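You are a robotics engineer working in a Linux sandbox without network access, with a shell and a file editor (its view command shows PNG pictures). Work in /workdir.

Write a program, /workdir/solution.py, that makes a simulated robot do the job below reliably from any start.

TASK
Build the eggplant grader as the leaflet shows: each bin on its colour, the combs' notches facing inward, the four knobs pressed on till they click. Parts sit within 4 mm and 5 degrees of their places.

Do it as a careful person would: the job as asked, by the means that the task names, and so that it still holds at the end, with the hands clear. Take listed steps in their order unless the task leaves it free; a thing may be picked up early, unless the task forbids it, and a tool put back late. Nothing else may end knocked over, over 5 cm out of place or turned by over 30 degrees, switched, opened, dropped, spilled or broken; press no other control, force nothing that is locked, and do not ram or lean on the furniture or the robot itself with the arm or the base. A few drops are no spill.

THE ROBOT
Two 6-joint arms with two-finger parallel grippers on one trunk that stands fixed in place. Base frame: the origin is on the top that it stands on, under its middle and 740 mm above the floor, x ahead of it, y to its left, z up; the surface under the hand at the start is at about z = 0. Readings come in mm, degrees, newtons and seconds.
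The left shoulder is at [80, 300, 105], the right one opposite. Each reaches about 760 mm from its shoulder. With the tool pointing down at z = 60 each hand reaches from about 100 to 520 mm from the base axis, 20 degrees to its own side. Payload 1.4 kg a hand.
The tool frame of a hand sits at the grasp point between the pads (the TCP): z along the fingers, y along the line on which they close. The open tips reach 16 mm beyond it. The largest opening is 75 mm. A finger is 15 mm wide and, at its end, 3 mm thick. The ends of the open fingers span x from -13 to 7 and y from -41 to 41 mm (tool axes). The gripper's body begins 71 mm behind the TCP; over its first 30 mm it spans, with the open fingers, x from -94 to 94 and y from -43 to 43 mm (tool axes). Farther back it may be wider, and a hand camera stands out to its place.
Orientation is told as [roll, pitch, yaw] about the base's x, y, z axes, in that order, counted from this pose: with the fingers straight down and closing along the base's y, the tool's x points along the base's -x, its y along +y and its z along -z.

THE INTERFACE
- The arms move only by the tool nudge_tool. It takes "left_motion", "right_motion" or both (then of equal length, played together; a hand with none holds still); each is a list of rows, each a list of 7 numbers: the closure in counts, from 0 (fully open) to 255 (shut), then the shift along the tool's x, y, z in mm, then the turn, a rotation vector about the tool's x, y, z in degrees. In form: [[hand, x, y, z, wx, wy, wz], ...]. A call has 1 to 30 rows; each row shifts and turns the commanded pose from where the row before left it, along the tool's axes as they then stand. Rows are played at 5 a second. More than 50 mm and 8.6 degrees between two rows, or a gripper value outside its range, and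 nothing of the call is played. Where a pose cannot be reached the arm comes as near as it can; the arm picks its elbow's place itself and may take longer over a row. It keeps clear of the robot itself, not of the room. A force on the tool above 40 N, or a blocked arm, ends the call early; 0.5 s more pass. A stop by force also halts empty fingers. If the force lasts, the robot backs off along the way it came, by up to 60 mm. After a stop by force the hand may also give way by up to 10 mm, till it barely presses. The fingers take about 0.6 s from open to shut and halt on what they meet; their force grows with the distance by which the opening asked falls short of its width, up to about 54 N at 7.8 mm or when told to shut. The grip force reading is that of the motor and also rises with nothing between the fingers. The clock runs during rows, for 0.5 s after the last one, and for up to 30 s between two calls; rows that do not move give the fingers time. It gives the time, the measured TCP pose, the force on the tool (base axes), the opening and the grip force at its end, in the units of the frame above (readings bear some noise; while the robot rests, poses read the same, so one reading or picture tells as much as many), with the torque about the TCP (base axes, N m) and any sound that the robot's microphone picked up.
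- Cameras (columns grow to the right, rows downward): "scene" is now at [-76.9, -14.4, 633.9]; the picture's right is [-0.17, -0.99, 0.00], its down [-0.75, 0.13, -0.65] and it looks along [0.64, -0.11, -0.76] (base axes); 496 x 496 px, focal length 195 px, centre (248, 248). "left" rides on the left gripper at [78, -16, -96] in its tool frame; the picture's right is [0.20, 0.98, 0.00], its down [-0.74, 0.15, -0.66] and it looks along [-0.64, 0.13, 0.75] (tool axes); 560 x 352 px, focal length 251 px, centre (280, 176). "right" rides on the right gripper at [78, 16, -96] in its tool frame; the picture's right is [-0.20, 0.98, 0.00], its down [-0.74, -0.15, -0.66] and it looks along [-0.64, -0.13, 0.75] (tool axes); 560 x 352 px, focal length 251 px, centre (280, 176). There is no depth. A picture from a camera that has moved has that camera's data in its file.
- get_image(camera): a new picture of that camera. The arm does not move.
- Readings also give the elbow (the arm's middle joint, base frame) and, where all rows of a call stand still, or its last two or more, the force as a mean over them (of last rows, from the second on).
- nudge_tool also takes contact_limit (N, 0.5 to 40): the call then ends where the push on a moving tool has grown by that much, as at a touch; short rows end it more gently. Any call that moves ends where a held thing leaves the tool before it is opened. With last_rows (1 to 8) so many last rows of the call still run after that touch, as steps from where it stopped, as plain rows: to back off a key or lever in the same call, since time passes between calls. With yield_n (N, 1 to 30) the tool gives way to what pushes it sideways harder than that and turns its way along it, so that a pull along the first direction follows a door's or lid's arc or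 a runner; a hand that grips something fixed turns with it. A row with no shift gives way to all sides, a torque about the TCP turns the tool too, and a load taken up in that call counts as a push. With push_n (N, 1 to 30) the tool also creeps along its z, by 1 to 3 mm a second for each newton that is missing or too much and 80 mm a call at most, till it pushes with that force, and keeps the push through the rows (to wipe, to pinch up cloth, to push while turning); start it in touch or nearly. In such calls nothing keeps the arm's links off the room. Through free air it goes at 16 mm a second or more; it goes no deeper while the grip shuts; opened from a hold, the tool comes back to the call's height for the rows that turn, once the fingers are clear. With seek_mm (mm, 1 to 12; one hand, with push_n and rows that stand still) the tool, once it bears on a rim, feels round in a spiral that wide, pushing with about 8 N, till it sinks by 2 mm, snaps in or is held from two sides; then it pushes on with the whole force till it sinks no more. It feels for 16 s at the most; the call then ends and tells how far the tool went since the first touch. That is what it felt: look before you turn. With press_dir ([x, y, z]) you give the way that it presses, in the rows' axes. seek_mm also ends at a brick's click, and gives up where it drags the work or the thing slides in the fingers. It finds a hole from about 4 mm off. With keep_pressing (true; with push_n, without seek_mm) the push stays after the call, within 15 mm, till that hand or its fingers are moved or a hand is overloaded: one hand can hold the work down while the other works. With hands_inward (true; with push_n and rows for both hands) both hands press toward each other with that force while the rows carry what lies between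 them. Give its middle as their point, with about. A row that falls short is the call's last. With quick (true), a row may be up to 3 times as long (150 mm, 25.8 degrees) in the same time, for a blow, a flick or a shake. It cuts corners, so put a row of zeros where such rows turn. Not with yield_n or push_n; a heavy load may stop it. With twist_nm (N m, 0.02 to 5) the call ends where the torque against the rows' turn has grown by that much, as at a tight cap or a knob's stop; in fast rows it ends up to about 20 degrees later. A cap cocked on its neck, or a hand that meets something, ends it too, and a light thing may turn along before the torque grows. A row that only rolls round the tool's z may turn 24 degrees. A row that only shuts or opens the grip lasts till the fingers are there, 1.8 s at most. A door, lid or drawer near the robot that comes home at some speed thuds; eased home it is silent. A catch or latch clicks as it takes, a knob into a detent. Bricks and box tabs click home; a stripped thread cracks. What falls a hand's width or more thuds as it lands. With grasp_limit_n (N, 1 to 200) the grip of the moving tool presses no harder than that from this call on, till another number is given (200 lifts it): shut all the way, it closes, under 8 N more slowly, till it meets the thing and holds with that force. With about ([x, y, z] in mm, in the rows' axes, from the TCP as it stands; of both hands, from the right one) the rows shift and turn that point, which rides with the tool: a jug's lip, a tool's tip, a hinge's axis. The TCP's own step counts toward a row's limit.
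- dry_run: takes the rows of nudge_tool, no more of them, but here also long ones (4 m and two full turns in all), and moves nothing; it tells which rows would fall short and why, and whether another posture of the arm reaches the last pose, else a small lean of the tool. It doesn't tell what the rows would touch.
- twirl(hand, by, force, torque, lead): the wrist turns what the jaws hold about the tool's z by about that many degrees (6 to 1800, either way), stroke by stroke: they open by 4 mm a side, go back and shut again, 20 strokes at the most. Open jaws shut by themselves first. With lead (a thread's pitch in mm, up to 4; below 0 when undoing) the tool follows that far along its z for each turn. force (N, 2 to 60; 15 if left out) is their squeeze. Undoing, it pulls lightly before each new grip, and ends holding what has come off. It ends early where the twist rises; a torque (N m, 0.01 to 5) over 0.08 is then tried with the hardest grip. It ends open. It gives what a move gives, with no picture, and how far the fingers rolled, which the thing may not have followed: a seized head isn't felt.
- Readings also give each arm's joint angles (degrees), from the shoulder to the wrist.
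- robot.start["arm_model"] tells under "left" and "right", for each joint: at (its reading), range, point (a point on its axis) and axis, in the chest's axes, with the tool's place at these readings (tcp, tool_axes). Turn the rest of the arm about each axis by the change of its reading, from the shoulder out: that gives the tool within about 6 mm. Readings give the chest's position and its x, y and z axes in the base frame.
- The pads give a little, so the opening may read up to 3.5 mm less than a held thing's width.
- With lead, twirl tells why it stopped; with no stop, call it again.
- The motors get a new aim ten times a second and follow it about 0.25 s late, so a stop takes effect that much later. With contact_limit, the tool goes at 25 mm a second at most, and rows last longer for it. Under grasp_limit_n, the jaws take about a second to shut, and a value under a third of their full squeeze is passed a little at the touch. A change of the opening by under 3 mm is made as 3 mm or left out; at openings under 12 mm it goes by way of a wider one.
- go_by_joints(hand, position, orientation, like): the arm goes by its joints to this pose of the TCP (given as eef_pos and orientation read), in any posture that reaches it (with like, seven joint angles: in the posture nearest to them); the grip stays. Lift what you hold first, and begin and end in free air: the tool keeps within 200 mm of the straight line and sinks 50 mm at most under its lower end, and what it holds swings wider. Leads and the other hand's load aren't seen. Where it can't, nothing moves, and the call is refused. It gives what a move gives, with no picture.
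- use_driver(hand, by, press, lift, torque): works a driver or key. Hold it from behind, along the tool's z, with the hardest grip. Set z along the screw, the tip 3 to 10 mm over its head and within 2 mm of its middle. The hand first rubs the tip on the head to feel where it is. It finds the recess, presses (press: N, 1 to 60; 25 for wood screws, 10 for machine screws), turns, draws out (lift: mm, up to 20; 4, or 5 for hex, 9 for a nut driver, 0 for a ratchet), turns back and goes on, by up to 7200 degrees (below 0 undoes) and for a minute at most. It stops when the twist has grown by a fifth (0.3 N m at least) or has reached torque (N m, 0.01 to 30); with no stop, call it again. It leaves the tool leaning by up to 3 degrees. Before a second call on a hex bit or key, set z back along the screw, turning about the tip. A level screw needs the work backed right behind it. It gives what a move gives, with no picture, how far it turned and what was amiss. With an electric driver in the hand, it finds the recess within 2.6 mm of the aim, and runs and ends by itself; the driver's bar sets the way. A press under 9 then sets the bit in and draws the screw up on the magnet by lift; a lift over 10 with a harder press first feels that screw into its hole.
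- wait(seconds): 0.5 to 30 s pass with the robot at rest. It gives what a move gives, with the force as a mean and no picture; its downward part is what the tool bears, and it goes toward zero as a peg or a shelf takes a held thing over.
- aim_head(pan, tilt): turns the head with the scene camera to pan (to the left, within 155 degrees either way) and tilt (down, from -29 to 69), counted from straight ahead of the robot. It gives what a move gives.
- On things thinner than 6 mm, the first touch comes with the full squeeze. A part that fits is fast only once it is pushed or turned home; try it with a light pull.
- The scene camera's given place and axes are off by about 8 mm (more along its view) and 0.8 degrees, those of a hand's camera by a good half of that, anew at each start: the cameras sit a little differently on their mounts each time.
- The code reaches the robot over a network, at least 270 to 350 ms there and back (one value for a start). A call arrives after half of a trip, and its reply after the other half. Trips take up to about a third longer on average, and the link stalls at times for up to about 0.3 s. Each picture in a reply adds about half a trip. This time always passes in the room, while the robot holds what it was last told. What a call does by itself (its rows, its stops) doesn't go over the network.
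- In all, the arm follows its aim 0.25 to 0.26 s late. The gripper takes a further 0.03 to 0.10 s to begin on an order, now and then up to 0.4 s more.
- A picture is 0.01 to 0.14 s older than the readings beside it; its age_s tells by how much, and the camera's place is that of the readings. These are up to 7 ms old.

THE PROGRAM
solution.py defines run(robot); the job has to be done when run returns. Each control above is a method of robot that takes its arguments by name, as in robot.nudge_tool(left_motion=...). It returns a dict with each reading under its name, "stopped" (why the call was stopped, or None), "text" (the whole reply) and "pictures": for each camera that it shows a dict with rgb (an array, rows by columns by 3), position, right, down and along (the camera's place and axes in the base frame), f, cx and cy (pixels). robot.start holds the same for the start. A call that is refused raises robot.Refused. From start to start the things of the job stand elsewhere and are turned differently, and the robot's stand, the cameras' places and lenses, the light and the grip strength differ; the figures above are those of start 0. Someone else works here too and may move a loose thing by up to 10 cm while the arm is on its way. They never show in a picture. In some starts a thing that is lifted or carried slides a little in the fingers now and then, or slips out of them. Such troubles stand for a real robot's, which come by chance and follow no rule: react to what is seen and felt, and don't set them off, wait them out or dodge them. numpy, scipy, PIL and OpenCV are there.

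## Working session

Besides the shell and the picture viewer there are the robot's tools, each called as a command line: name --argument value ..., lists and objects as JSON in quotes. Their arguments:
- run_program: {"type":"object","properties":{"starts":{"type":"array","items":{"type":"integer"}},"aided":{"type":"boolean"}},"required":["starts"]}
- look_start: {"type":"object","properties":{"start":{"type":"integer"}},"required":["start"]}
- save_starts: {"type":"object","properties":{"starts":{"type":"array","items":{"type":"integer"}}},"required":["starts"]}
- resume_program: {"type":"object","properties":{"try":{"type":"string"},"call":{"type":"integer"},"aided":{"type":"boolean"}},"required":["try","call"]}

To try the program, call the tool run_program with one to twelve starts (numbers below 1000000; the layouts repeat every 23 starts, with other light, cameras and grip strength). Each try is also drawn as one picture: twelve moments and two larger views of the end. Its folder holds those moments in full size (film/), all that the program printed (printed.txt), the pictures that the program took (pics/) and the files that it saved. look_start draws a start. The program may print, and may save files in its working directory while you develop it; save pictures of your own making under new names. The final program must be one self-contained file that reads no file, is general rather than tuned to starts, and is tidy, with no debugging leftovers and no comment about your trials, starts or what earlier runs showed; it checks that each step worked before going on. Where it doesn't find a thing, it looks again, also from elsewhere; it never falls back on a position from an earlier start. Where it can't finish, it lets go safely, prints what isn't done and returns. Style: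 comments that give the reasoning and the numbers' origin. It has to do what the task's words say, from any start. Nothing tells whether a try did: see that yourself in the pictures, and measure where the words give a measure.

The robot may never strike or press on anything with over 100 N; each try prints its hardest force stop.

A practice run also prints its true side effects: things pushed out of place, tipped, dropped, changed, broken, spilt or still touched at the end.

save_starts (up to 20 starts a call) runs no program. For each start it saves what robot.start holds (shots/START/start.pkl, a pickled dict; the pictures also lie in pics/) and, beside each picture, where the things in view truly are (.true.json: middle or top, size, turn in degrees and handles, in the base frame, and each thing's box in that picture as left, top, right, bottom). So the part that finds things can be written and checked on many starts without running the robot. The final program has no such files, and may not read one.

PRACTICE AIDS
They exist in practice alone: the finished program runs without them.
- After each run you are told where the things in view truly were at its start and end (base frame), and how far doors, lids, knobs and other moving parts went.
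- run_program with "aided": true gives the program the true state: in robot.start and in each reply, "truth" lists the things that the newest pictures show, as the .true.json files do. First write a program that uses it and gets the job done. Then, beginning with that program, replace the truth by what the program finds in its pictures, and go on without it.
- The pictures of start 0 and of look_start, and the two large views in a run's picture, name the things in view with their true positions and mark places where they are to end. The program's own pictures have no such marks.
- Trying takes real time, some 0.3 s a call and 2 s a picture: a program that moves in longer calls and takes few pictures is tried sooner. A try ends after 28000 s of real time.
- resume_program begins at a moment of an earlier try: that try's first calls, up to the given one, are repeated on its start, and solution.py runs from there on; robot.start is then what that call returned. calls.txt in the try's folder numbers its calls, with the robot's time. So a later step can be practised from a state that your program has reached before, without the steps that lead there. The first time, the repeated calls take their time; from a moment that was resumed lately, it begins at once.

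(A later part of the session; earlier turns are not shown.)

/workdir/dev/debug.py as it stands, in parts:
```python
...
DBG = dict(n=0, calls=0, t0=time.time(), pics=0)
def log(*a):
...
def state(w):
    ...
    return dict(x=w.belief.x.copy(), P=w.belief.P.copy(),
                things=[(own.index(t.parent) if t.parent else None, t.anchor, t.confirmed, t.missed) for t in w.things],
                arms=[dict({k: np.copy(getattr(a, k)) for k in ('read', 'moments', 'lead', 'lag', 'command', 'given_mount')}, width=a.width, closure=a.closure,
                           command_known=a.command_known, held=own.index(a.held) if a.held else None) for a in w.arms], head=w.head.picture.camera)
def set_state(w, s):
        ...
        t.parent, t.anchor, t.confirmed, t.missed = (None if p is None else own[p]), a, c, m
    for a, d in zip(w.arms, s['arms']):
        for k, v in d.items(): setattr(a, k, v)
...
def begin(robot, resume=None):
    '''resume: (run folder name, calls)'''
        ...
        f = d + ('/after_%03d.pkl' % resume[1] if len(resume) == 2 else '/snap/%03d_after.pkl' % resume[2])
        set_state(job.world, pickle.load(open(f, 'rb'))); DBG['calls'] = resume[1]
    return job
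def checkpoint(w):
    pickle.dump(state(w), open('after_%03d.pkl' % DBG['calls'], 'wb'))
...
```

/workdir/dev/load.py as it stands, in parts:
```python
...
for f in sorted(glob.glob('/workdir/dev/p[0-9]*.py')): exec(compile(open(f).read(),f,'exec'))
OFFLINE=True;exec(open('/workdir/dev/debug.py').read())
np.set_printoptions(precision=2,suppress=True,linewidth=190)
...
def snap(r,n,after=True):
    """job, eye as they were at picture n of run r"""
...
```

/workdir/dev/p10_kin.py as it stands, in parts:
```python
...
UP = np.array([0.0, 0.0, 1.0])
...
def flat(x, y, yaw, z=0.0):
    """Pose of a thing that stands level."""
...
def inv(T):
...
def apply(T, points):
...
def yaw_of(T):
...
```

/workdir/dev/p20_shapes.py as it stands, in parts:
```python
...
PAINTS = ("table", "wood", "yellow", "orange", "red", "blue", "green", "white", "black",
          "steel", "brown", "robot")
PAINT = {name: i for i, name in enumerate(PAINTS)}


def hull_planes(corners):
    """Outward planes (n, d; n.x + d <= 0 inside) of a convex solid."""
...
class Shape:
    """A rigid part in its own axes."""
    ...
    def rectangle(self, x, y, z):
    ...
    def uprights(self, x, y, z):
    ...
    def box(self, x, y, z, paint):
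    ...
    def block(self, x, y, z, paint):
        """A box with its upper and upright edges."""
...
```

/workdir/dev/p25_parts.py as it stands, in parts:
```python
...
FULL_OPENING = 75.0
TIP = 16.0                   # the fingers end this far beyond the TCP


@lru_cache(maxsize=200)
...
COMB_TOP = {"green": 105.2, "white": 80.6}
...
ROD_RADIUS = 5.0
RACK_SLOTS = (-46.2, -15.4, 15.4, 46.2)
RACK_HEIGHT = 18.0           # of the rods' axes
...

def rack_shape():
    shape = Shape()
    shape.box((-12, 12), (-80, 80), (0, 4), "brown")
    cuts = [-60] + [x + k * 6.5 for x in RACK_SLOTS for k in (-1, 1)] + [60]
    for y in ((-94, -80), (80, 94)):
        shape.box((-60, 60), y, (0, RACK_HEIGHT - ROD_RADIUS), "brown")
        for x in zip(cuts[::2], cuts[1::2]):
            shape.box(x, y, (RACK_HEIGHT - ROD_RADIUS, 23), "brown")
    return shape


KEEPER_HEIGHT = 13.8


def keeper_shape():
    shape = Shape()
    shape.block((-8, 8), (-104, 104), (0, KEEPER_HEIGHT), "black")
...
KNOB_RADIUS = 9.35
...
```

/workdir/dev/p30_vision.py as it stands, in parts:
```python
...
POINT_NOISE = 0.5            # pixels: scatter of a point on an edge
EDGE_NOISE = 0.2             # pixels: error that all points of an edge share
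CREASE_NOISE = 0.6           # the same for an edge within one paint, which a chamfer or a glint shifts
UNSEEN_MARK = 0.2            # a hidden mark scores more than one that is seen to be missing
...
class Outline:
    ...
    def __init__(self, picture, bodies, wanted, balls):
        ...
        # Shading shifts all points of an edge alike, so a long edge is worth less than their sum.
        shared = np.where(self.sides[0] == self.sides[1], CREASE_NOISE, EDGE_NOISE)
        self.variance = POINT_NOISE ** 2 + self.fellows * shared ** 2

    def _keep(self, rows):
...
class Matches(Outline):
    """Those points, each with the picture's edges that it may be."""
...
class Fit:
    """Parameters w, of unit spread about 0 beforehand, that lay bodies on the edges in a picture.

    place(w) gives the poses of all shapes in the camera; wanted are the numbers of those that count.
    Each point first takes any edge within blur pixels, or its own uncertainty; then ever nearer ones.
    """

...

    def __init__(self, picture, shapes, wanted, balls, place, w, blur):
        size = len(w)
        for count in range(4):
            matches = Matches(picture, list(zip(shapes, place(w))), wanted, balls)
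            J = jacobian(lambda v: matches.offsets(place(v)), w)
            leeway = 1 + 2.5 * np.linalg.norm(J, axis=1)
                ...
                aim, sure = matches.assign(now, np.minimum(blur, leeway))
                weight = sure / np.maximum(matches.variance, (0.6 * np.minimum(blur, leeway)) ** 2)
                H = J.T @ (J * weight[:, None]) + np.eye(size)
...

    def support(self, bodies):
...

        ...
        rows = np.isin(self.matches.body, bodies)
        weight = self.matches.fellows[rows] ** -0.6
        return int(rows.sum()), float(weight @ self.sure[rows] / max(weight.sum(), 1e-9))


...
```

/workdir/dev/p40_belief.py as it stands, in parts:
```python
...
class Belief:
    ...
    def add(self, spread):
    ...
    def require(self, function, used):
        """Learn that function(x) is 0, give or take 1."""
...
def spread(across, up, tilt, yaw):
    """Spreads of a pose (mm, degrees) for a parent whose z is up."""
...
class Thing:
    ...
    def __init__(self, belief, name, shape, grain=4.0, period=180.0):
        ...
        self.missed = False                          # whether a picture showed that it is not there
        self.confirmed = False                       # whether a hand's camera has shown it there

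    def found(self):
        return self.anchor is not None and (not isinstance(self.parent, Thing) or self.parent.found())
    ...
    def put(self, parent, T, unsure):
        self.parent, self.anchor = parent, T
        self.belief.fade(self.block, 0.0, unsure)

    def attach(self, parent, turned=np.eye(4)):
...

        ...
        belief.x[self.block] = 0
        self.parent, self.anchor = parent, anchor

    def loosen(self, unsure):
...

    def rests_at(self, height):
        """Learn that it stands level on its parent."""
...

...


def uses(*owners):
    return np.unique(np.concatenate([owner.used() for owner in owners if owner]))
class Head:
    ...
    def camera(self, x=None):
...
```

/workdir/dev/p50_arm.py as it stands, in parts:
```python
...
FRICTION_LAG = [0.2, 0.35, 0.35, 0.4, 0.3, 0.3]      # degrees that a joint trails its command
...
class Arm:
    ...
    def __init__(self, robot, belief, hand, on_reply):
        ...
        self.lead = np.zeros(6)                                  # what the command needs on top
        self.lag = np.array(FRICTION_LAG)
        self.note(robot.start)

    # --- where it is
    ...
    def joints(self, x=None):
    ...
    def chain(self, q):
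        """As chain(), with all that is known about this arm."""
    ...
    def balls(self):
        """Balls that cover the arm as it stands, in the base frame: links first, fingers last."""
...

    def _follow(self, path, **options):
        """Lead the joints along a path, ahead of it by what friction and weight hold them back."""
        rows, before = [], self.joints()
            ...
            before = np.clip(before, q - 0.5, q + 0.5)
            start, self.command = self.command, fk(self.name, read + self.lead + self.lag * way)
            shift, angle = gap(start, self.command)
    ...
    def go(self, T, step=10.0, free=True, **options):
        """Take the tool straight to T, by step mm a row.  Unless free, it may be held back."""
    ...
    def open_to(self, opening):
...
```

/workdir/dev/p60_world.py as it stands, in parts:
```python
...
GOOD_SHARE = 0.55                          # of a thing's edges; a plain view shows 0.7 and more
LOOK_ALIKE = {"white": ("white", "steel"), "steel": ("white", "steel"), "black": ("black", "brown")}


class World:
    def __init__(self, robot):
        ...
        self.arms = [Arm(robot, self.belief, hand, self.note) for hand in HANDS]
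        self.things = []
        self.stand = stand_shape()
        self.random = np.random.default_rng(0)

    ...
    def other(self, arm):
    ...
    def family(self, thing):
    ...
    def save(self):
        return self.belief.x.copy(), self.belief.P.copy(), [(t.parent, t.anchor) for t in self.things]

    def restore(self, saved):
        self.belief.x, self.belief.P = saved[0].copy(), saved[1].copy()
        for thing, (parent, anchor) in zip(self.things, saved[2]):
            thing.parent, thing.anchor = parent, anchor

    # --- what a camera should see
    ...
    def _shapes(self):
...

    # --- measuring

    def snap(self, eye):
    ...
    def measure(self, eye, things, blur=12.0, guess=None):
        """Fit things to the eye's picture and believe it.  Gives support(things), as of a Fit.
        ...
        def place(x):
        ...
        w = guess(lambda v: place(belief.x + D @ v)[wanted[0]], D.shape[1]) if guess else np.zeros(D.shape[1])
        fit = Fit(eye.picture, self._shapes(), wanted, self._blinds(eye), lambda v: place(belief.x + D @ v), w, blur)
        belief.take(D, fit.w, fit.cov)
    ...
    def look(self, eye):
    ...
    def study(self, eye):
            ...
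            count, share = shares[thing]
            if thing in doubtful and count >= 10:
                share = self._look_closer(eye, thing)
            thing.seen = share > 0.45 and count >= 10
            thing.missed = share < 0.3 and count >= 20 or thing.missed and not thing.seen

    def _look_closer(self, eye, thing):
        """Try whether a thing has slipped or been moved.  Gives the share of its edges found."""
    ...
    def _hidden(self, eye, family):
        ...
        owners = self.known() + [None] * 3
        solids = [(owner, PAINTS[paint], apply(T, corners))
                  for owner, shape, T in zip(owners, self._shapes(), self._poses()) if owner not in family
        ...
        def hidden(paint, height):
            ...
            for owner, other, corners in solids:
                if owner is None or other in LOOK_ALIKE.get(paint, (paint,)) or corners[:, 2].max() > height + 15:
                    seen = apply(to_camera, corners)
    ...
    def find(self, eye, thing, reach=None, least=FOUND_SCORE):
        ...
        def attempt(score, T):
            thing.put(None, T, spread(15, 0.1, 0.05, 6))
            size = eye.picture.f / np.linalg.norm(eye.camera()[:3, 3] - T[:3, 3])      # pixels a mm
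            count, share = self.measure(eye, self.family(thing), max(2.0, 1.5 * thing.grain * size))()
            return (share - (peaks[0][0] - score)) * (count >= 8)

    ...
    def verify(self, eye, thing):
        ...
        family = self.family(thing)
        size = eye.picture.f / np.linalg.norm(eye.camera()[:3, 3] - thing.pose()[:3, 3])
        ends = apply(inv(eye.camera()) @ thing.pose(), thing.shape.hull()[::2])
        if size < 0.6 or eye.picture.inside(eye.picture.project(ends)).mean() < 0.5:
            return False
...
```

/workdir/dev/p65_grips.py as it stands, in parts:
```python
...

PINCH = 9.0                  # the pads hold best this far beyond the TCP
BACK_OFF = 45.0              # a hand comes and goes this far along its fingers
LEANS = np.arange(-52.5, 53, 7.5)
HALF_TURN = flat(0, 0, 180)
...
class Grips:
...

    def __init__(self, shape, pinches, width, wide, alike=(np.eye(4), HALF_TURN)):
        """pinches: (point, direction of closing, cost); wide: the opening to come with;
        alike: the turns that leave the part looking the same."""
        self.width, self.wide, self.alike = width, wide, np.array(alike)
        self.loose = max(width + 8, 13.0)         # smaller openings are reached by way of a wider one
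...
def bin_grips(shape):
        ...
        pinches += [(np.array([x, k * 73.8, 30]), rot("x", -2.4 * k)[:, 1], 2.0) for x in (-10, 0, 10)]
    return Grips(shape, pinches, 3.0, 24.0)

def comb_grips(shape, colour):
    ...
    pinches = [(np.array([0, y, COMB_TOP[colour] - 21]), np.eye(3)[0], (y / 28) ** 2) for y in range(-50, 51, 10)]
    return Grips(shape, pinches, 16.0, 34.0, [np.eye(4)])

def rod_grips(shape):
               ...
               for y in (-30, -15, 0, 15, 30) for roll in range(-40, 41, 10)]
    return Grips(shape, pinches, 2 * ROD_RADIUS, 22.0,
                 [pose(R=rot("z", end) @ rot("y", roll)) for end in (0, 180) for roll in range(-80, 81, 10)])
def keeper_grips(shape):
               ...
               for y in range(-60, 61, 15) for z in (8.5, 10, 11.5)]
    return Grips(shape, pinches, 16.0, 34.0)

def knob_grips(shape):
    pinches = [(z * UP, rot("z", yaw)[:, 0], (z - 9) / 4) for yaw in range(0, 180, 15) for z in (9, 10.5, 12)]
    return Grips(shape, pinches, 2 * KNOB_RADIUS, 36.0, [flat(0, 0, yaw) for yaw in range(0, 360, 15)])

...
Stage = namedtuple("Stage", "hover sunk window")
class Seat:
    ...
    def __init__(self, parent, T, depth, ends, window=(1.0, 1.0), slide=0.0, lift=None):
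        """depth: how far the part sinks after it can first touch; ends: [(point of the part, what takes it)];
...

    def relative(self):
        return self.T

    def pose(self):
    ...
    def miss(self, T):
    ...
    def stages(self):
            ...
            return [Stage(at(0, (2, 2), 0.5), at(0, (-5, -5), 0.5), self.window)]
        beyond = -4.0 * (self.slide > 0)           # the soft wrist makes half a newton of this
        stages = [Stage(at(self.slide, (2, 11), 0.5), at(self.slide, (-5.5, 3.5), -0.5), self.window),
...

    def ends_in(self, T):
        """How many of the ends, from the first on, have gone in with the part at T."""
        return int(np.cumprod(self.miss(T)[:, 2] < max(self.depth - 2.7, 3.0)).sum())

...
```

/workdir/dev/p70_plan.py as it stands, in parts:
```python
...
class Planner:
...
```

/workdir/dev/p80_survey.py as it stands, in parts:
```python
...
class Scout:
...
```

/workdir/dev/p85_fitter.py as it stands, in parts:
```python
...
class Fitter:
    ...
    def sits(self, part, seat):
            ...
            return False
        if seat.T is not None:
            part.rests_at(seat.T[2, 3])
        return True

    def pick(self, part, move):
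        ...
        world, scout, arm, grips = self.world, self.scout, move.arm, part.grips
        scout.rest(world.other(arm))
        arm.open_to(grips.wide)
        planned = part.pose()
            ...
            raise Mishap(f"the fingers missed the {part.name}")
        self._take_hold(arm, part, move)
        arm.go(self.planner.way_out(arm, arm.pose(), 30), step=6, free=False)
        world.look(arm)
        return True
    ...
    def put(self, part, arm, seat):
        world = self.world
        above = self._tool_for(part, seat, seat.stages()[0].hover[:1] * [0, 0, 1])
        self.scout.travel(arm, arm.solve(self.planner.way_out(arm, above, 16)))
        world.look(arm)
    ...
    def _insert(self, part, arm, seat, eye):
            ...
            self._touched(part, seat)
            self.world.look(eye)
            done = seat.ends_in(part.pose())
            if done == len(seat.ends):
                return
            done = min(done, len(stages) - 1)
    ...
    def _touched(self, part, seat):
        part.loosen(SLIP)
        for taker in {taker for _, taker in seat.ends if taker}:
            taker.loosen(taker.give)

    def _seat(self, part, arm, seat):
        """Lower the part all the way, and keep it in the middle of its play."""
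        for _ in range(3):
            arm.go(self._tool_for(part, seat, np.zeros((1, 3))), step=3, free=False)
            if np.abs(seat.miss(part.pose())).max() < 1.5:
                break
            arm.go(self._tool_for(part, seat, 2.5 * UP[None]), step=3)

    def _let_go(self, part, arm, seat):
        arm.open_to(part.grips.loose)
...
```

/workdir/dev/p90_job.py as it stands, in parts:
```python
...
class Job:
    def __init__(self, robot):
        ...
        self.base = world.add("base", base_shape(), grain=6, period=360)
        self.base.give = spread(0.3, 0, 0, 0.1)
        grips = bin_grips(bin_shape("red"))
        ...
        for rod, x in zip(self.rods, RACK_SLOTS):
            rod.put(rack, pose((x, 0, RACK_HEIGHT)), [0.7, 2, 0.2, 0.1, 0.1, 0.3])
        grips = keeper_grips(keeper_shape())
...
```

View /workdir/v/a.png

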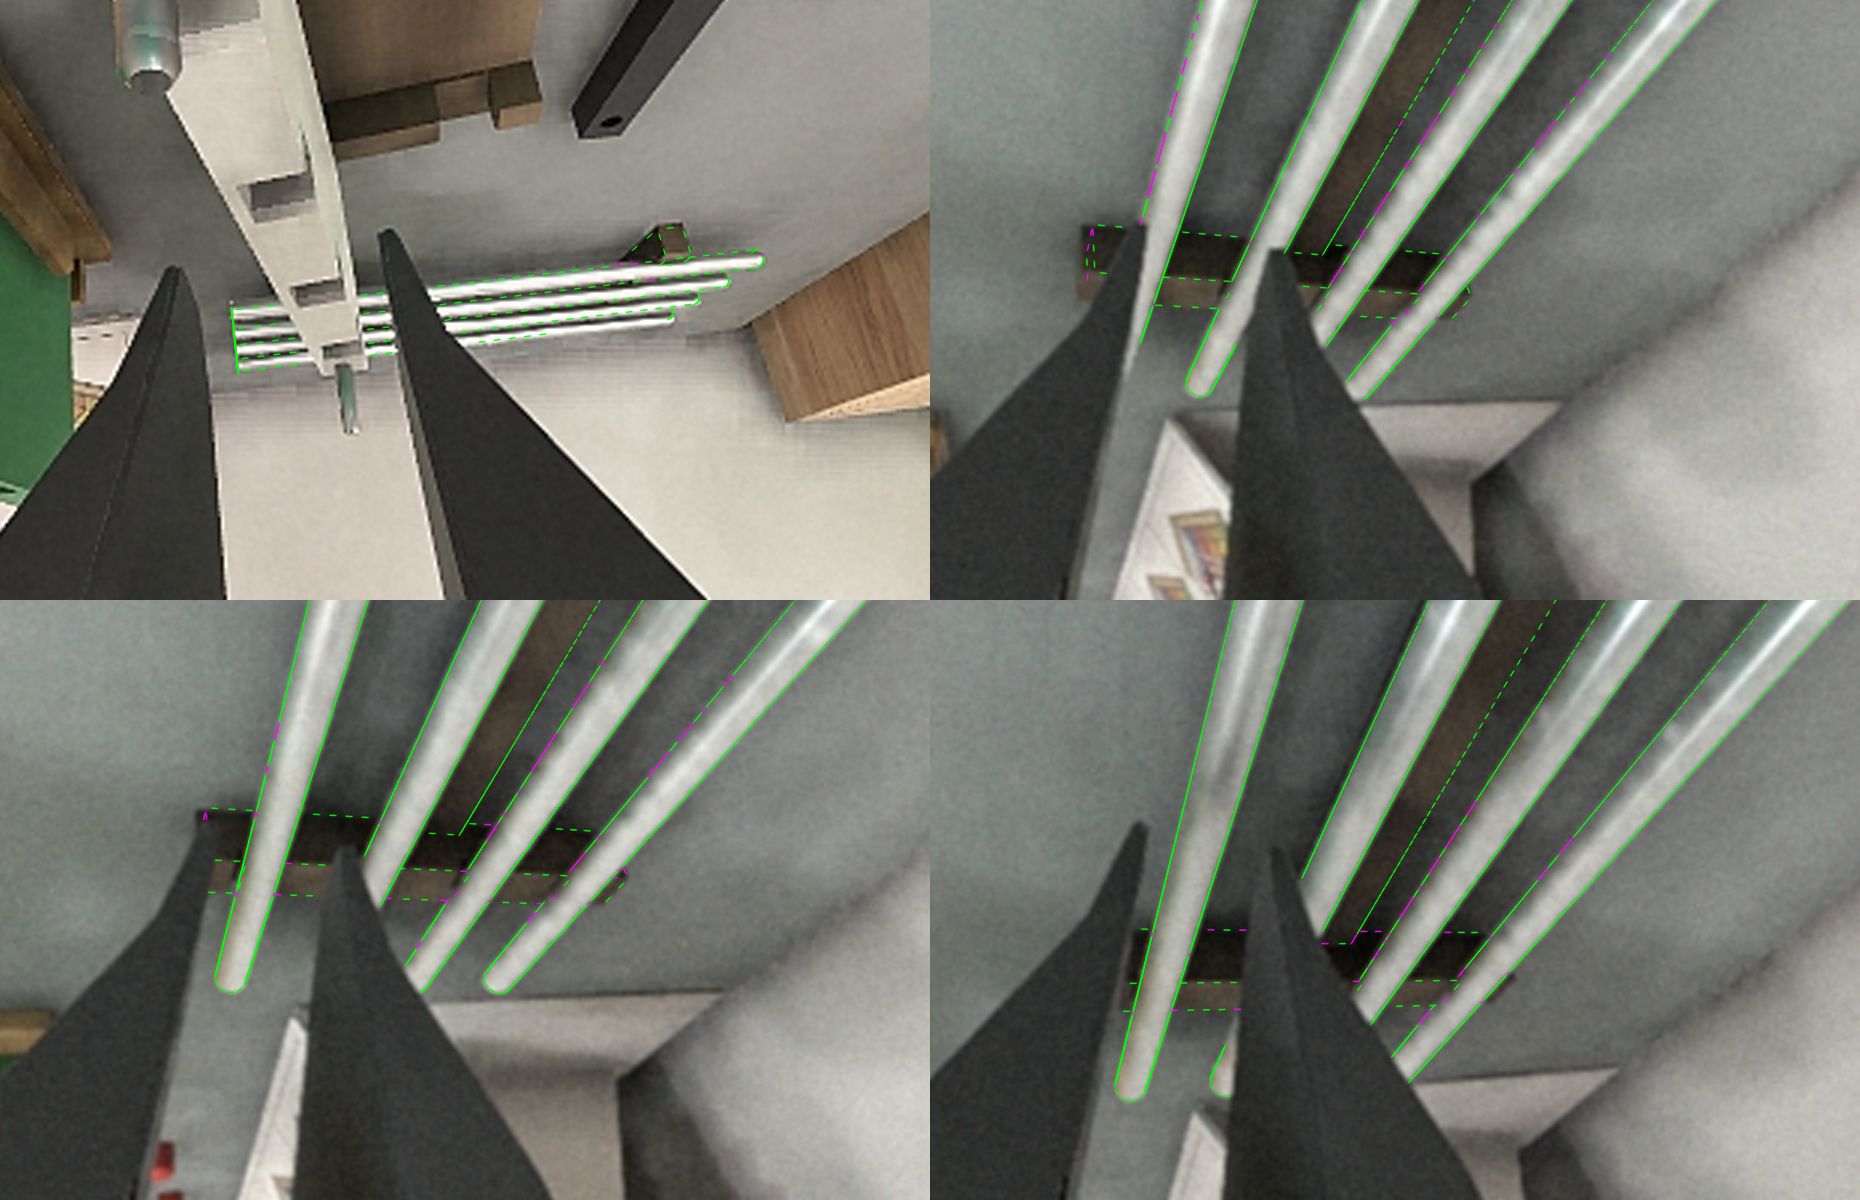

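```bash
cd /workdir && python3 - <<'E'
import re
def sub(f,a,b,n=1):
    s=open(f).read();assert s.count(a)>=1,(f,a);open(f,'w').write(s.replace(a,b) if n==0 else s.replace(a,b,n))
f='dev/p25_parts.py'
s=open(f).read();i=s.index('def rack_shape');k=s.index('KEEPER_HEIGHT = ')
s=s[:i]+'''def rack_shape():
    shape = Shape()
    shape.block((-11, 11), (-84.4, 84.4), (0, 4.5), "brown")
    width, floor, top = (-61.3, 61.3), RACK_HEIGHT - ROD_RADIUS, 17.5
    cuts = np.sort(np.r_[width, np.add.outer(RACK_SLOTS, (-5.6, 5.6)).ravel()])
    for y in ((-98.2, -84.4), (84.4, 98.2)):
        shape.box(width, y, (0, floor), "brown")
        shape.rectangle(width, y, 0)
        shape.uprights(width, y, (0, top))
        shape.rectangle(width, y, top)
        for x in zip(cuts[::2], cuts[1::2]):
            shape.box(x, y, (floor, top), "brown")
    return shape


'''+s[k:]
s=s.replace('''TIP = 16.0                   # the fingers end this far beyond the TCP
''','''TIP = 16.0                   # the fingers end this far beyond the TCP
PINCH = 9.0                  # and hold best this far beyond it
''')
open(f,'w').write(s)
sub('dev/p65_grips.py','PINCH = 9.0                  # the pads hold best this far beyond the TCP\n','')

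f='dev/p20_shapes.py'
sub(f,'''PAINT = {name: i for i, name in enumerate(PAINTS)}
''','''PAINT = {name: i for i, name in enumerate(PAINTS)}
LOOK_ALIKE = {"steel": "white", "brown": "black", "robot": "black"}
TONE = np.array([PAINT[LOOK_ALIKE.get(name, name)] for name in PAINTS])
''')
f='dev/p30_vision.py'
sub(f,'''        shared = np.where(self.sides[0] == self.sides[1], CREASE_NOISE, EDGE_NOISE)
        self.variance = POINT_NOISE ** 2 + self.fellows * shared ** 2
''','''        self.faint = TONE[self.sides[0]] == TONE[self.sides[1]]
        self.variance = POINT_NOISE ** 2 + self.fellows * np.where(self.faint, CREASE_NOISE, EDGE_NOISE) ** 2
''')
sub(f,"the same for an edge within one paint","the same for an edge within one tone")
sub(f,'''    place(w) gives the poses of all shapes in the camera; wanted are the numbers of those that count.
''','''    place(w) gives the poses of all shapes in the camera; worth tells how much each of them counts.
''')
sub(f,'''    def __init__(self, picture, shapes, wanted, balls, place, w, blur):
        size = len(w)
        for count in range(4):
            matches = Matches(picture, list(zip(shapes, place(w))), wanted, balls)
''','''    def __init__(self, picture, shapes, worth, balls, place, w, blur):
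        size = len(w)
        for count in range(4):
            matches = Matches(picture, list(zip(shapes, place(w))), np.nonzero(worth)[0], balls)
            variance = matches.variance / worth[matches.body]
''')
sub(f,"np.maximum(matches.variance, (0.6","np.maximum(variance, (0.6")
sub(f,"        weight = self.matches.fellows[rows] ** -0.6\n","        weight = (self.matches.fellows ** -0.6 * np.where(self.matches.faint, 0.4, 1))[rows]\n")

f='dev/p40_belief.py'
sub(f,'''        self.confirmed = False                       # whether a hand's camera has shown it there
''','''        self.confirmed = False                       # whether a hand's camera has shown it there
        self.viewpoints = []                         # from where it was seen lately, in its axes
''')
sub(f,'''        self.parent, self.anchor = parent, T
        self.belief.fade''','''        self.parent, self.anchor, self.viewpoints = parent, T, []
        self.belief.fade''')
sub(f,'''        self.parent, self.anchor = parent, anchor
''','''        self.parent, self.anchor, self.viewpoints = parent, anchor, []
''')

f='dev/p60_world.py'
sub(f,'''LOOK_ALIKE = {"white": ("white", "steel"), "steel": ("white", "steel"), "black": ("black", "brown")}
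''','''CLOSE_VIEW = 0.6                           # pixels a mm
''')
sub(f,'''        self.things = []
''','''        self.things = []
        self.at_work = []                  # the things that the step under way depends on
''')
sub(f,'''    # --- measuring
''','''    def magnification(self, eye, T):
        """Pixels a mm for a thing at T."""
        return eye.picture.f / np.linalg.norm(eye.camera()[:3, 3] - T[:3, 3])

    def _viewpoint(self, eye, thing):
        return (inv(thing.pose()) @ eye.camera())[:3, 3]

    def _novelty(self, eye, thing):
        """Pictures from the same side err alike, so each further one is worth less."""
        here = self._viewpoint(eye, thing)
        return 1 / (1 + sum(np.linalg.norm(here - there) < 25 for there in thing.viewpoints[-12:])) ** 0.8

    # --- measuring
''')
sub(f,'''        fit = Fit(eye.picture, self._shapes(), wanted, self._blinds''','''        worth = np.zeros(len(poses))
        worth[wanted] = [1.0 if thing is eye else self._novelty(eye, thing) for thing in things]
        fit = Fit(eye.picture, self._shapes(), worth, self._blinds''')
sub(f,'''            if thing in doubtful and count >= 10:
                share = self._look_closer(eye, thing)
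            thing.seen = share > 0.45 and count >= 10
            thing.missed = share < 0.3 and count >= 20 or thing.missed and not thing.seen
''','''            close = self.magnification(eye, thing.pose()) > CLOSE_VIEW
            if thing in doubtful and thing in self.at_work and count >= 10 and close:
                share = self._look_closer(eye, thing)
            thing.seen = share > 0.45 and count >= 10
            thing.missed = share < 0.3 and count >= 20 and close or thing.missed and not thing.seen
            if thing.seen:
                thing.viewpoints.append(self._viewpoint(eye, thing))
''')
sub(f,"other in LOOK_ALIKE.get(paint, (paint,))","TONE[other] == TONE[PAINT[paint]]")
sub(f,"(owner, PAINTS[paint], apply(T, corners))","(owner, paint, apply(T, corners))")
sub(f,'''            size = eye.picture.f / np.linalg.norm(eye.camera()[:3, 3] - T[:3, 3])      # pixels a mm
            count, share = self.measure(eye, self.family(thing), max(2.0, 1.5 * thing.grain * size))()
''','''            blur = max(2.0, 1.5 * thing.grain * self.magnification(eye, T))
            count, share = self.measure(eye, self.family(thing), blur)()
''')
sub(f,'''        size = eye.picture.f / np.linalg.norm(eye.camera()[:3, 3] - thing.pose()[:3, 3])
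''','')
sub(f,"if size < 0.6 or eye","if self.magnification(eye, thing.pose()) < CLOSE_VIEW or eye")
sub(f,"[(t.parent, t.anchor) for t in self.things]","[(t.parent, t.anchor, t.viewpoints) for t in self.things]")
sub(f,'''        for thing, (parent, anchor) in zip(self.things, saved[2]):
            thing.parent, thing.anchor = parent, anchor
''','''        for thing, state in zip(self.things, saved[2]):
            thing.parent, thing.anchor, thing.viewpoints = state
''')

f='dev/p50_arm.py'
sub(f,'''SLIP = ''','''STIFFNESS = np.radians([80, 80, 80, 10, 10, 10])     # N m a degree, from pressing on the table
SLIP = ''')
sub(f,'''        self.lag = np.array(FRICTION_LAG)
''','''        self.lag = np.array(FRICTION_LAG)
        self.push = np.zeros(3)                                  # the force that the fingers are to exert
''')
sub(f,'''    def _follow(self, path, **options):
        """Lead the joints along a path, ahead of it by what friction and weight hold them back."""''','''    def _giving(self, q):
        """Degrees by which the joints give under the push."""
        T, points, axes = chain(self.name, q)
        return (np.cross(apply(T, PINCH * UP) - points, self.push) * axes).sum(1) / 1000 / STIFFNESS

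    def _follow(self, path, **options):
        """Lead the joints along a path, ahead of it by what friction and load hold them back."""''')
sub(f,"read + self.lead + self.lag * way)","read + self.lead + self.lag * way + self._giving(q))")
E
cat > dev/rec.txt <<'E'
# ----- event recorder: everything that changes the belief, so that runs can be replayed offline
EVENTS = []
def _ref(w, v):
    own = w.things + w.arms + [w.head, w]
    for i, o in enumerate(own):
        if v is o: return ('@', i)
    if isinstance(v, Move): return ('@move', _ref(w, v.arm), v.grasp, v.alike)
    if isinstance(v, list) and v and isinstance(v[0], Thing): return ('@list', [_ref(w, t) for t in v])
    if isinstance(v, dict): return {k: x for k, x in v.items() if k not in ('pictures', 'truth', 'text')}
    if isinstance(v, Fitter): return ('@fitter',)
    return v
def _deref(job, v):
    w = job.world
    if isinstance(v, tuple) and v and isinstance(v[0], str):
        if v[0] == '@': return (w.things + w.arms + [w.head, w])[v[1]]
        if v[0] == '@move': return Move(0, _deref(job, v[1]), v[2], v[3], None)
        if v[0] == '@list': return [_deref(job, t) for t in v[1]]
        if v[0] == '@fitter': return job.fitter
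    return v
def record(cls, name):
    f = getattr(cls, name)
    def g(self, *a, **k):
        w = DBG.get('world')
        if w and not DBG.get('depth'):
            EVENTS.append(dict(name=name, args=[_ref(w, v) for v in (self,) + a], kw={n: _ref(w, v) for n, v in k.items()}, calls=DBG['calls'], n=DBG['n'],
                               held=[_ref(w, x.held) for x in w.arms], at_work=[_ref(w, t) for t in w.at_work],
                               found=[t.anchor is not None for t in w.things], confirmed=[t.confirmed for t in w.things]))
        DBG['depth'] = DBG.get('depth', 0) + 1
        try: return f(self, *a, **k)
        finally: DBG['depth'] -= 1
    setattr(cls, name, g)
if not globals().get('OFFLINE'):
    for c, names in ((World, 'note snap study find verify align sight_fingers'), (Fitter, '_take_hold'), (Thing, 'put attach loosen rests_at')):
        for name in names.split(): record(c, name)
def save_events():
    pickle.dump(EVENTS, open('events.pkl', 'wb'))
E
```

```text
(no output)
```

```bash
cd /workdir && python3 - <<'E'
def sub(f,a,b,n=1):
    s=open(f).read();assert s.count(a)>=1,(f,a);open(f,'w').write(s.replace(a,b) if n==0 else s.replace(a,b,n))
f='dev/p65_grips.py'
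sub(f,'''    def __init__(self, shape, pinches, width, wide, alike=(np.eye(4), HALF_TURN)):
        """pinches: (point, direction of closing, cost); wide: the opening to come with;
        alike: the turns that leave the part looking the same."""
        self.width, self.wide, self.alike = width, wide, np.array(alike)''','''    def __init__(self, shape, pinches, width, wide, weight, alike=(np.eye(4), HALF_TURN)):
        """pinches: (point, direction of closing, cost); wide: the opening to come with;
        weight: in N, as the arm feels it; alike: the turns that leave the part looking the same."""
        self.width, self.wide, self.weight, self.alike = width, wide, weight, np.array(alike)''')
sub(f,"3.0, 24.0)","3.0, 24.0, 0.5)")
sub(f,"16.0, 34.0, [np.eye(4)])","16.0, 34.0, COMB_TOP[colour] / 44, [np.eye(4)])")
sub(f,"2 * ROD_RADIUS, 22.0,","2 * ROD_RADIUS, 22.0, 0.6,")
sub(f,"16.0, 34.0)","16.0, 34.0, 0.4)")
sub(f,"2 * KNOB_RADIUS, 36.0, ","2 * KNOB_RADIUS, 36.0, 0.0, ")
s=open(f).read();i=s.index("        beyond = -4.0");k=s.index("    def ends_in")
s=s[:i]+'''        first = Stage(at(self.slide, (2, 11), 0.5), at(self.slide, (-6, 3), -0.5), self.window)
        if self.slide:
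            beyond = -0.8 * self.slide             # the soft wrist makes a newton or less of this
            return [first, Stage(at(beyond, (-6.5, 3), 0.5), at(beyond, (-11, -9), -0.5), self.window)]
        return [first, Stage(at(0, (-7, 2), 0.5), at(0, (-12, -6), -0.5), self.window)][:len(self.ends)]

'''+s[k:]
s=s.replace("< max(self.depth - 2.7, 3.0)","< max(self.depth - 2.4, 3.0)")
open(f,'w').write(s)

f='dev/p85_fitter.py'
sub(f,'''        scout.rest(world.other(arm))
        arm.open_to(grips.wide)''','''        world.at_work = [part]
        scout.rest(world.other(arm))
        arm.open_to(grips.wide)''')
sub(f,'''        self._take_hold(arm, part, move)
''','''        self._take_hold(arm, part, move)
        arm.push = grips.weight * UP
''')
sub(f,'''        world = self.world
        above = ''','''        world = self.world
        world.at_work = [part] + seat.takers()
        above = ''')
sub(f,'''        for taker in {taker for _, taker in seat.ends if taker}:
''','''        for taker in seat.takers():
''')
sub(f,'''        for _ in range(3):
            arm.go(self._tool_for(part, seat, np.zeros((1, 3))), step=3, free=False)
            if np.abs(seat.miss(part.pose())).max() < 1.5:
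                break
            arm.go(self._tool_for(part, seat, 2.5 * UP[None]), step=3)
''','''        arm.go(self._tool_for(part, seat, np.zeros((1, 3))), step=3, free=False)
        if np.abs(seat.miss(part.pose())).max() > 1.5:
            arm.go(self._tool_for(part, seat, 2.5 * UP[None]), step=3)
        arm.push = 0 * UP
        arm.go(self._tool_for(part, seat, np.zeros((1, 3))), step=3, free=False)
''')
sub(f,'''            self.world.look(eye)
            done = seat''','''            self.world.look(eye)
            if part.missed:
                raise Mishap(f"the {part.name} is not where the hand should hold it")
            done = seat''')
sub(f,'''        if seat.T is not None:
            part.rests_at(seat.T[2, 3])
        return True
''','''        if seat.T is not None:
            part.rests_at(seat.T, seat.window[0])
        return True
''')
f='dev/p65_grips.py'
sub(f,'''    def relative(self):
        return self.T
''','''    def takers(self):
        return list(dict.fromkeys(taker for _, taker in self.ends if taker))

    def relative(self):
        return self.T
''')
f='dev/p40_belief.py'
s=open(f).read();i=s.index("    def rests_at");k=s.index("def uses(")
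s=s[:i]+'''    def rests_at(self, place, play):
        """Learn that it stands level on its parent, within so many mm of a place."""
        def off(x):
            T = self.relative(x)
            return np.r_[(T - place)[:3, 3] / [play, play, 0.15], T[:2, 2] / np.radians(0.1)]

        self.belief.require(off, self.block)


'''+s[k:]
open(f,'w').write(s)
sub('dev/p90_job.py',"spread(0.3, 0, 0, 0.1)","spread(0.6, 0, 0, 0.2)")

# debug layer
f='dev/debug.py'
s=open(f).read()
s=s.replace("things=[(own.index(t.parent) if t.parent else None, t.anchor, t.confirmed, t.missed) for t in w.things],","things=[(own.index(t.parent) if t.parent else None, t.anchor, t.confirmed, t.missed) for t in w.things], viewpoints=[list(t.viewpoints) for t in w.things], at_work=[own.index(t) for t in w.at_work],")
s=s.replace("    for a, d in zip(w.arms, s['arms']):","    for t, v in zip(w.things, s.get('viewpoints', [[]] * 99)): t.viewpoints = list(v)\n    w.at_work = [own[i] for i in s.get('at_work', [])]\n    for a, d in zip(w.arms, s['arms']):")
s=s.replace("('read', 'moments', 'lead', 'lag', 'command', 'given_mount')","('read', 'moments', 'lead', 'lag', 'push', 'command', 'given_mount')")
s=s.replace("""; DBG['calls'] = resume[1]
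    return job""","""; DBG['calls'] = resume[1]
    pickle.dump(state(job.world), open('first.pkl', 'wb')); DBG['world'] = job.world
    return job""")
s+=open('dev/rec.txt').read()
open(f,'w').write(s)
E
cat > dev/x_all.py <<'E'
RESUME = ('018_start0', 222)
def run(robot):
    job = begin(robot, RESUME)
    try:
        if not RESUME:
            job.prepare()
            checkpoint(job.world)
        FIX(job)
        install = job.fitter.install
        def skip(part, seat):
            if not (part.parent is seat.parent and np.abs(seat.miss(part.pose())).max() < 3): install(part, seat)
        job.fitter.install = skip
        job.build()
        for arm in job.world.arms: job.scout.rest(arm)
    except Exception:
        print(traceback.format_exc()[-500:])
    save_events()
    print('calls', DBG['calls'], 'pics', DBG['n'], '%.0fs' % (time.time() - DBG['t0']))
def FIX(job):
    rack = job.rods[0].parent
    rack.put(None, flat(560, 236, -3), spread(2, 0.1, 0.05, 1))
    for rod, x in zip(job.rods, RACK_SLOTS): rod.put(rack, pose((x, 0, RACK_HEIGHT)), [0.4, 1, 0.2, 0.1, 0.1, 0.2])
E
sed -i 's/\[0.7, 2, 0.2, 0.1, 0.1, 0.3\]/[0.4, 1, 0.2, 0.1, 0.1, 0.2]/' dev/p90_job.py
./build.sh x_all && python3 - <<'E'
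exec(open('/workdir/dev/load.py').read())
j,eye=snap(18,31);print(yaw_of(j.rods[0].parent.pose()), j.rods[0].parent.pose()[:3,3])
E
```

```text
2607 solution.py
-2.2541072866624527 [560.45 235.98   0.01]
```

resume_program --try "018_start0" --call 222 --aided true

```text
start 0: the program ran to its end; ended at 722 s after 125 calls; force stops 0; side effects: none; picture: runs/019_start0/film.png
truly, at the start (base frame, mm): grader base middle [340.0, -113.0, 16.0], turned -90.0 degrees; size bin middle [221.0, -436.0, 20.0], turned 83.0 degrees; size bin middle [313.0, -337.0, 20.0], turned -99.0 degrees; size bin middle [372.0, -554.0, 20.0], turned -86.0 degrees; size bin middle [535.0, -525.0, 20.0], turned 28.0 degrees; tall comb middle [294.0, 179.0, 72.0], turned -82.0 degrees; keeper bar middle [291.0, 252.0, 7.0], turned -93.0 degrees; short comb middle [302.0, 125.0, 60.0], turned -82.0 degrees; keeper bar middle [228.0, 321.0, 7.0], turned 79.0 degrees; grading rod middle [522.0, 238.0, 18.0], turned 176.0 degrees; grading rod middle [553.0, 236.0, 18.0], turned 176.0 degrees; grading rod middle [584.0, 234.0, 18.0], turned 176.0 degrees; grading rod middle [615.0, 232.0, 18.0], turned 176.0 degrees; push knob middle [490.0, -319.0, 9.0], turned 126.0 degrees; push knob middle [240.0, -563.0, 9.0], turned 131.0 degrees; push knob middle [489.0, -131.0, 9.0], turned 65.0 degrees
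truly, at the end (base frame, mm): grader base middle [340.0, -113.0, 16.0], turned -90.0 degrees; size bin middle [341.0, -22.0, 32.0], turned 90.0 degrees; size bin middle [340.0, -83.0, 32.0], turned -90.0 degrees; size bin middle [342.0, -146.0, 32.0], turned 90.0 degrees; size bin middle [342.0, -204.0, 32.0], turned 90.0 degrees; tall comb middle [339.0, 25.0, 76.0], turned -90.0 degrees; keeper bar middle [291.0, 252.0, 7.0], turned -93.0 degrees; short comb middle [341.0, -252.0, 64.0], turned -90.0 degrees; keeper bar middle [228.0, 321.0, 7.0], turned 79.0 degrees; grading rod middle [277.0, -116.0, 97.0], turned 58.0 degrees; grading rod middle [553.0, 236.0, 18.0], turned 176.0 degrees; grading rod middle [319.0, -113.0, 97.0], turned 148.0 degrees; grading rod middle [615.0, 232.0, 18.0], turned 176.0 degrees; push knob middle [490.0, -319.0, 9.0], turned 126.0 degrees; push knob middle [240.0, -563.0, 9.0], turned 131.0 degrees; push knob middle [489.0, -131.0, 9.0], turned 65.0 degrees

    if not self.pick(part, move):
           ~~~~~~~~~^^^^^^^^^^^^
  File "solution.py", line 2202, in pick
    scout.rest(world.other(arm))
    ~~~~~~~~~~^^^^^^^^^^^^^^^^^^
  File "solution.py", line 2062, in rest
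    self.travel(arm, np.r_[np.clip(arm.joints()[0], -30, 30), REST[1:]])
    ~~~~~~~~~~~^^^^^^^^^^^^^^^^^^^^^^^^^^^^^^^^^^^^^^^^^^^^^^^^^^^^^^^^^
  File "solution.py", line 2056, in travel
    raise Mishap(f"the {arm.name} arm is blocked")
<run_path>.Mishap: the right arm is blocked

calls 347 pics 41 378s
```

```bash
cd /workdir && cat > lg.sh <<'E'
#!/bin/bash
# lg.sh run from-pattern [max lines] : compact log
f=$(ls -d /workdir/runs/$(printf %03d ${1%%_*})_start${2})/log.txt; shift; shift
sed -n "/${1:-.}/,\$p" $f | grep -Ev "${3:-look|route}" | sed -E 's/ +/ /g; s/\[ /[/g; s/ \]/]/g; s/ [0-9]+s\]/]/; s/True //' | cut -c1-${4:-150} | head -${2:-100}
E
chmod +x lg.sh; ./lg.sh 19 0 "INSTALL rod" 170
```

```text
[258 p12] INSTALL rod [514.7 239.3 17.7] -> [274.3 -116.4 97.5]
[258 p12] move left cost 0.5 direct lean 18 grasp [0. 0. 0.] lean 22
[264 p13] TRUE [139. 0. 64.] z[12.0, 116.0] tilt 0 | est-true [0.2 -0.5 -0.2] z 12.0 115.7
[265 p13] go left err [-0.2 -0.4 0.7 0. -0.2 -0.1] F [0.7 0.7 1.1] w 21.8
[266 p14] TRUE [139. 0. 64.] z[12.0, 116.0] tilt 0 | est-true [0.2 -0.5 -0.2] z 12.0 115.7
[267 p14] go left err [-1.5 -1.8 0.7 -0. -0. -0.2] F [-0.3 0.9 -0.7] w 21.8
[268 p14] go left err [0.2 0. -0.8 0. 0.2 -0.1] F [-1. -0.4 -0.1] w 21.8
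[269 p14] held width 8.8 [-0.4 -0. -1.2 -0.1 -0.1 0.2]
[270 p14] go left err [-0.1 0.3 -2.4 -0.1 0.3 0.] F [0.1 0.2 -0.4] w 8.8
[271 p15] TRUE [-352. 181. 45.] z[39.0, 50.0] tilt 90 | est-true [-0.2 4.3 -0.3] z 37.4 52.0
[273 p16] TRUE [0. -67. 176.] z[157.0, 194.0] tilt 95 | est-true [-1.2 1. 0.4] z 158.8 194.1
[276 p17] TRUE [0. -67. 175.] z[157.0, 194.0] tilt 95 | est-true [-1.1 0.1 1.2] z 158.2 194.1
[277 p17] go left err [2.5 0.5 -1.4 0.2 -0.1 0.6] F [0.1 -2.8 0.3] w 8.8
[278 p18] TRUE [-2. -62. 120.] z[98.0, 142.0] tilt 97 | est-true [-1.5 0.4 0.5] z 98.4 142.6
[279 p19] TRUE [-2. -62. 120.] z[98.0, 142.0] tilt 97 | est-true [-0.7 0.1 0.7] z 99.1 142.2
[280 p19] go left err [0.7 0.5 -2. 0.3 0. 0.] F [-0.2 -2.4 -0.1] w 8.8
[281 p19] go left err [-0.4 0.2 0.5 0.3 0. -0.1] F [0.4 -0.1 -1.2] w 8.8
[282 p20] TRUE [-4. -62. 116.] z[93.0, 138.0] tilt 97 | est-true [-0.1 -0.2 0.8] z 94.9 138.6
[283 p20] go left err [0.5 -0.2 0.6 -0.1 -0.1 -0.] F [-0.2 -1. -0.2] w 8.8
[284 p21] TRUE [-3. -62. 116.] z[94.0, 138.0] tilt 97 | est-true [-0.4 0.3 0.7] z 95.7 137.8
[284 p21] hover 0 aim [0. 4.5 14.4] is [-0.9 3.6 14.9 -0.2 2.7 23.6]
[285 p21] go left err [0.9 0.2 0.6 -0. -0.1 0.1] F [-0.5 0.4 -0.3] w 8.8
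[286 p22] TRUE [-3. -62. 108.] z[86.0, 130.0] tilt 97 | est-true [-0.7 0.5 1.1] z 88.6 129.6
[286 p22] ENDS IN 1 [-0.6 4. 7.8 -0. 3.2 15.4]
[287 p22] go left err [0.2 0.6 1.4 0.1 0.2 0.1] F [-1. 1.8 -1.] w 8.8
[288 p22] go left err [0.1 1.1 0.7 0.4 -0.1 -0.] F [0. -1.2 0.1] w 8.8
[289 p23] TRUE [3. -62. 99.] z[79.0, 119.0] tilt 96 | est-true [-0.5 -0.5 1.5] z 81.2 119.9
[289 p23] ENDS IN 2 [-0.6 -2.1 0.5 -0.5 -2.6 5.6]
[290 p23] go left err [0.5 0.5 1.8 -0. -0.3 0.1] F [1.1 -2.5 0.1] w 8.8
[291 p23] go left err [-0.3 0.2 0.1 0.1 -0.3 0.] F [-0.3 0.9 -0.3] w 8.8
[292 p23] go left err [-0.5 0.3 0.5 0.1 0. -0.] F [0.9 -0.5 1.1] w 8.8
[294 p23] go left err [0.8 0.1 0.4 0.1 0.2 -0.] F [0.5 0.5 0.7] w 17.8
[295 p24] TRUE [1. -63. 97.] z[79.0, 116.0] tilt 95 | est-true [-0.3 -0.2 2.3] z 83.2 115.4
[296 p25] TRUE [1. -63. 97.] z[79.0, 116.0] tilt 95 | est-true [0.7 0.4 1.2] z 82.5 114.0
[297 p25] go left err [-1. -0.4 1. -0.2 0. -0.3] F [0. 2.5 -1.1] w 17.8
[297 p25] SITS rod [-1.7 -1.6 1.7 0.1 -1.5 -0.3]
[297 p25] INSTALL rod [576.7 234.6 18.] -> [313.7 -116.7 97.5]
[297 p25] move left cost 2.3 direct lean 25 grasp [0. 0. 0.] lean 20
[302 p26] TRUE [1. -63. 97.] z[79.0, 116.0] tilt 95 | est-true [0.7 0.4 1.2] z 82.5 114.0
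[303 p26] go left err [0.1 0.3 0.5 0.1 -0. 0.3] F [1.4 1.4 0.5] w 21.8
[304 p27] TRUE [1. -63. 97.] z[79.0, 116.0] tilt 95 | est-true [0.7 0.4 1.2] z 82.5 114.0
[305 p27] go left err [-0.4 -1. -0.2 -0.1 -0.1 -0.1] F [0.3 -0.5 0.5] w 21.8
[306 p27] go left err [0.4 0.4 -0.7 -0.1 0.1 -0.2] F [0. -0.1 -0.6] w 21.8
[307 p27] held width 8.8 [-0.7 -0.6 -0.9 -0.1 0.1 0.3]
[308 p27] go left err [1.9 -0.2 7.5 -0.1 -0.9 0.] F [-1.6 0.3 -0.9] w 8.8
[309 p28] TRUE [-347. 245. 55.] z[49.0, 61.0] tilt 90 | est-true [0.5 3.6 0.9] z 50.4 61.4
[311 p29] TRUE [2. -24. 138.] z[121.0, 155.0] tilt 94 | est-true [-1.3 -0.1 0.7] z 124.0 153.5
[313 p30] TRUE [2. -24. 138.] z[121.0, 155.0] tilt 94 | est-true [3.5 1.3 1.4] z 127.3 151.4
[314 p30] go left err [0.2 0.9 -1.8 0.3 -0.1 0.1] F [0.9 -0.6 0.1] w 8.8
[315 p31] TRUE [2. -23. 119.] z[102.0, 137.0] tilt 95 | est-true [2.9 -0.4 1.5] z 106.9 134.2
[316 p32] TRUE [2. -23. 119.] z[102.0, 137.0] tilt 95 | est-true [3.6 -0.3 0.9] z 104.5 135.2
[317 p32] go left err [0.5 0.3 -0.2 0.2 0.2 -0.] F [0.7 -2.1 -0.1] w 8.8
[318 p33] TRUE [1. -23. 116.] z[100.0, 131.0] tilt 94 | est-true [1.3 5.4 0.3] z 103.6 128.9
[319 p33] go left err [-0.6 -1. -1.5 0.1 -0.2 0.1] F [0.6 -1. -0.9] w 8.8
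[320 p34] TRUE [3. -24. 114.] z[99.0, 130.0] tilt 94 | est-true [2.9 1.8 0.5] z 101.1 127.8
[321 p34] go left err [-1.1 0.6 -0.2 -0. 0.1 -0.1] F [-0.5 1.1 -0.2] w 8.8
[322 p35] TRUE [2. -24. 116.] z[101.0, 131.0] tilt 94 | est-true [1.6 2.3 -0.2] z 103.1 128.6
[322 p35] hover 0 aim [0. 4.5 14.4] is [0.9 3.6 14.1 1.6 4.1 22.3]
[323 p35] go left err [0.4 -0.5 4.3 -0.4 -0.2 0.1] F [-0.4 -0.6 0.2] w 8.8
[324 p36] TRUE [4. -23. 113.] z[100.0, 127.0] tilt 93 | est-true [1.7 2.4 -0.3] z 99.9 125.6
[324 p36] ENDS IN 0 [0.7 5.3 11.1 -0.3 5.9 19.2]
[325 p36] go left err [0.8 0.8 -1.4 0. 0. -0.1] F [0. -0.1 -1.6] w 8.8
[326 p36] go left err [0.5 -1. 2. -0.3 -0.1 0.1] F [1. -3.1 0.3] w 8.8
[327 p36] go left err [0.1 0.3 -2.2 0.1 0.2 0.1] F [-1. 2.5 -2.] w 8.8
[328 p36] go left err [0.4 -0.2 1. -0.3 -0. 0.] F [0.4 -1.4 0.1] w 8.8
[329 p37] TRUE [2. -22. 117.] z[105.0, 130.0] tilt 93 | est-true [1.5 2.8 0.2] z 105.1 129.3
[329 p37] hover 0 aim [-0.2 4.2 14.4] is [-0.6 2.9 14.8 -1.6 3.6 24.4]
[330 p37] go left err [-0.6 -0.2 -2. 0.1 -0.1 -0.] F [0.3 -0.8 0.4] w 8.8
[331 p38] TRUE [3. -21. 107.] z[93.0, 120.0] tilt 93 | est-true [2.5 -0.3 0.3] z 94.6 120.0
[331 p38] ENDS IN 1 [1.4 5. 5.5 0.5 5.6 13.9]
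[332 p38] go left err [0.6 -1.8 -0.1 0. -0.1 0.1] F [0.4 -2. -0.3] w 8.8
[333 p38] go left err [-0.7 -1.4 0.3 -0.1 -0.1 -0.1] F [0.1 1.2 -0.2] w 8.8
[334 p39] TRUE [-4. -22. 100.] z[84.0, 117.0] tilt 94 | est-true [2. 1.3 0.4] z 84.9 115.9
[334 p39] ENDS IN 2 [0.4 -0.7 1.7 0.9 -0.5 4.]
[335 p39] go left err [-0.2 -0.7 1.7 -0. 0. -0.1] F [-0.7 0.5 -1.4] w 8.8
[336 p39] go left err [0.5 -0.3 0.1 -0.1 -0.1 0.1] F [-0.2 -0.3 -0.6] w 8.8
[337 p39] go left err [0.3 -0.6 0.4 -0.1 -0.1 0.] F [-0.4 -1. 1.4] w 8.8
[339 p39] go left err [-0.8 -0.4 0.6 -0. -0. -0.] F [-0.3 -0.4 -0.3] w 17.8
[340 p40] TRUE [0. -21. 97.] z[79.0, 116.0] tilt 95 | est-true [-0.2 0. 2.] z 83.6 114.5
[341 p41] TRUE [0. -21. 97.] z[79.0, 116.0] tilt 95 | est-true [1.1 -0.2 1.9] z 81.8 116.0
[342 p41] go left err [-0.6 0.3 -0.1 0. 0. -0.1] F [0. 1.3 -0.7] w 17.8
[342 p41] SITS rod [1. 1.8 1.5 1.1 1.7 1.]
[342 p41] INSTALL rod [545.8 236.2 17.7] -> [355.1 -115.8 97.5]
[342 p41] move left cost 0.9 direct lean 30 grasp [0. 0. 0.] lean 26
[343 p41] CALL nudge_tool None None t: 719.0 | left_eef_pos: [298.6, -120.8, 154.8] | left_orientation: [15.7, -21.7, -99.2] | left_wrist_force: [0.2,
[345 p41] CALL nudge_tool None None t: 720.4 | left_eef_pos: [298.6, -120.8, 154.8] | left_orientation: [15.7, -21.7, -99.2] | left_wrist_force: [0.1,
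[347 p41] CALL nudge_tool None None t: 721.7 | left_eef_pos: [298.6, -120.8, 154.8] | left_orientation: [15.7, -21.7, -99.2] | left_wrist_force: [-0.1
[347 p41] MISHAP the right arm is blocked
```

```bash
cd /workdir && sed -n '343,345p' runs/019_start0/calls.txt | cut -c1-700; python3 dev/see.py 19 1.7 19 22 25 33 35 41 && python3 - <<'E'
exec(open('/workdir/dev/load.py').read())
j,eye=snap(19,41);w=j.world
for a in w.arms: print(a.name,a.joints(),a.pose()[:3,3],j.planner.clearance(a,a.joints()))
A,B=[a.balls() for a in w.arms];d=cdist(A[:,:3],B[:,:3])-A[:,3:]-B[:,3];print(d.min(),np.unravel_index(d.argmin(),d.shape))
E
```

```text
343 719.0 s nudge_tool
344 720.4 s nudge_tool
345 721.7 s nudge_tool
left [-62.19  32.59  61.31  66.04  90.85  31.16] [307.06 -99.38 133.14] [12.3]
right [ 49.29 -44.89 117.24  65.51 108.92  -1.61] [ 207.23 -212.13  226.56] [30.]
40.41626720521964 (np.int64(16), np.int64(86))
```

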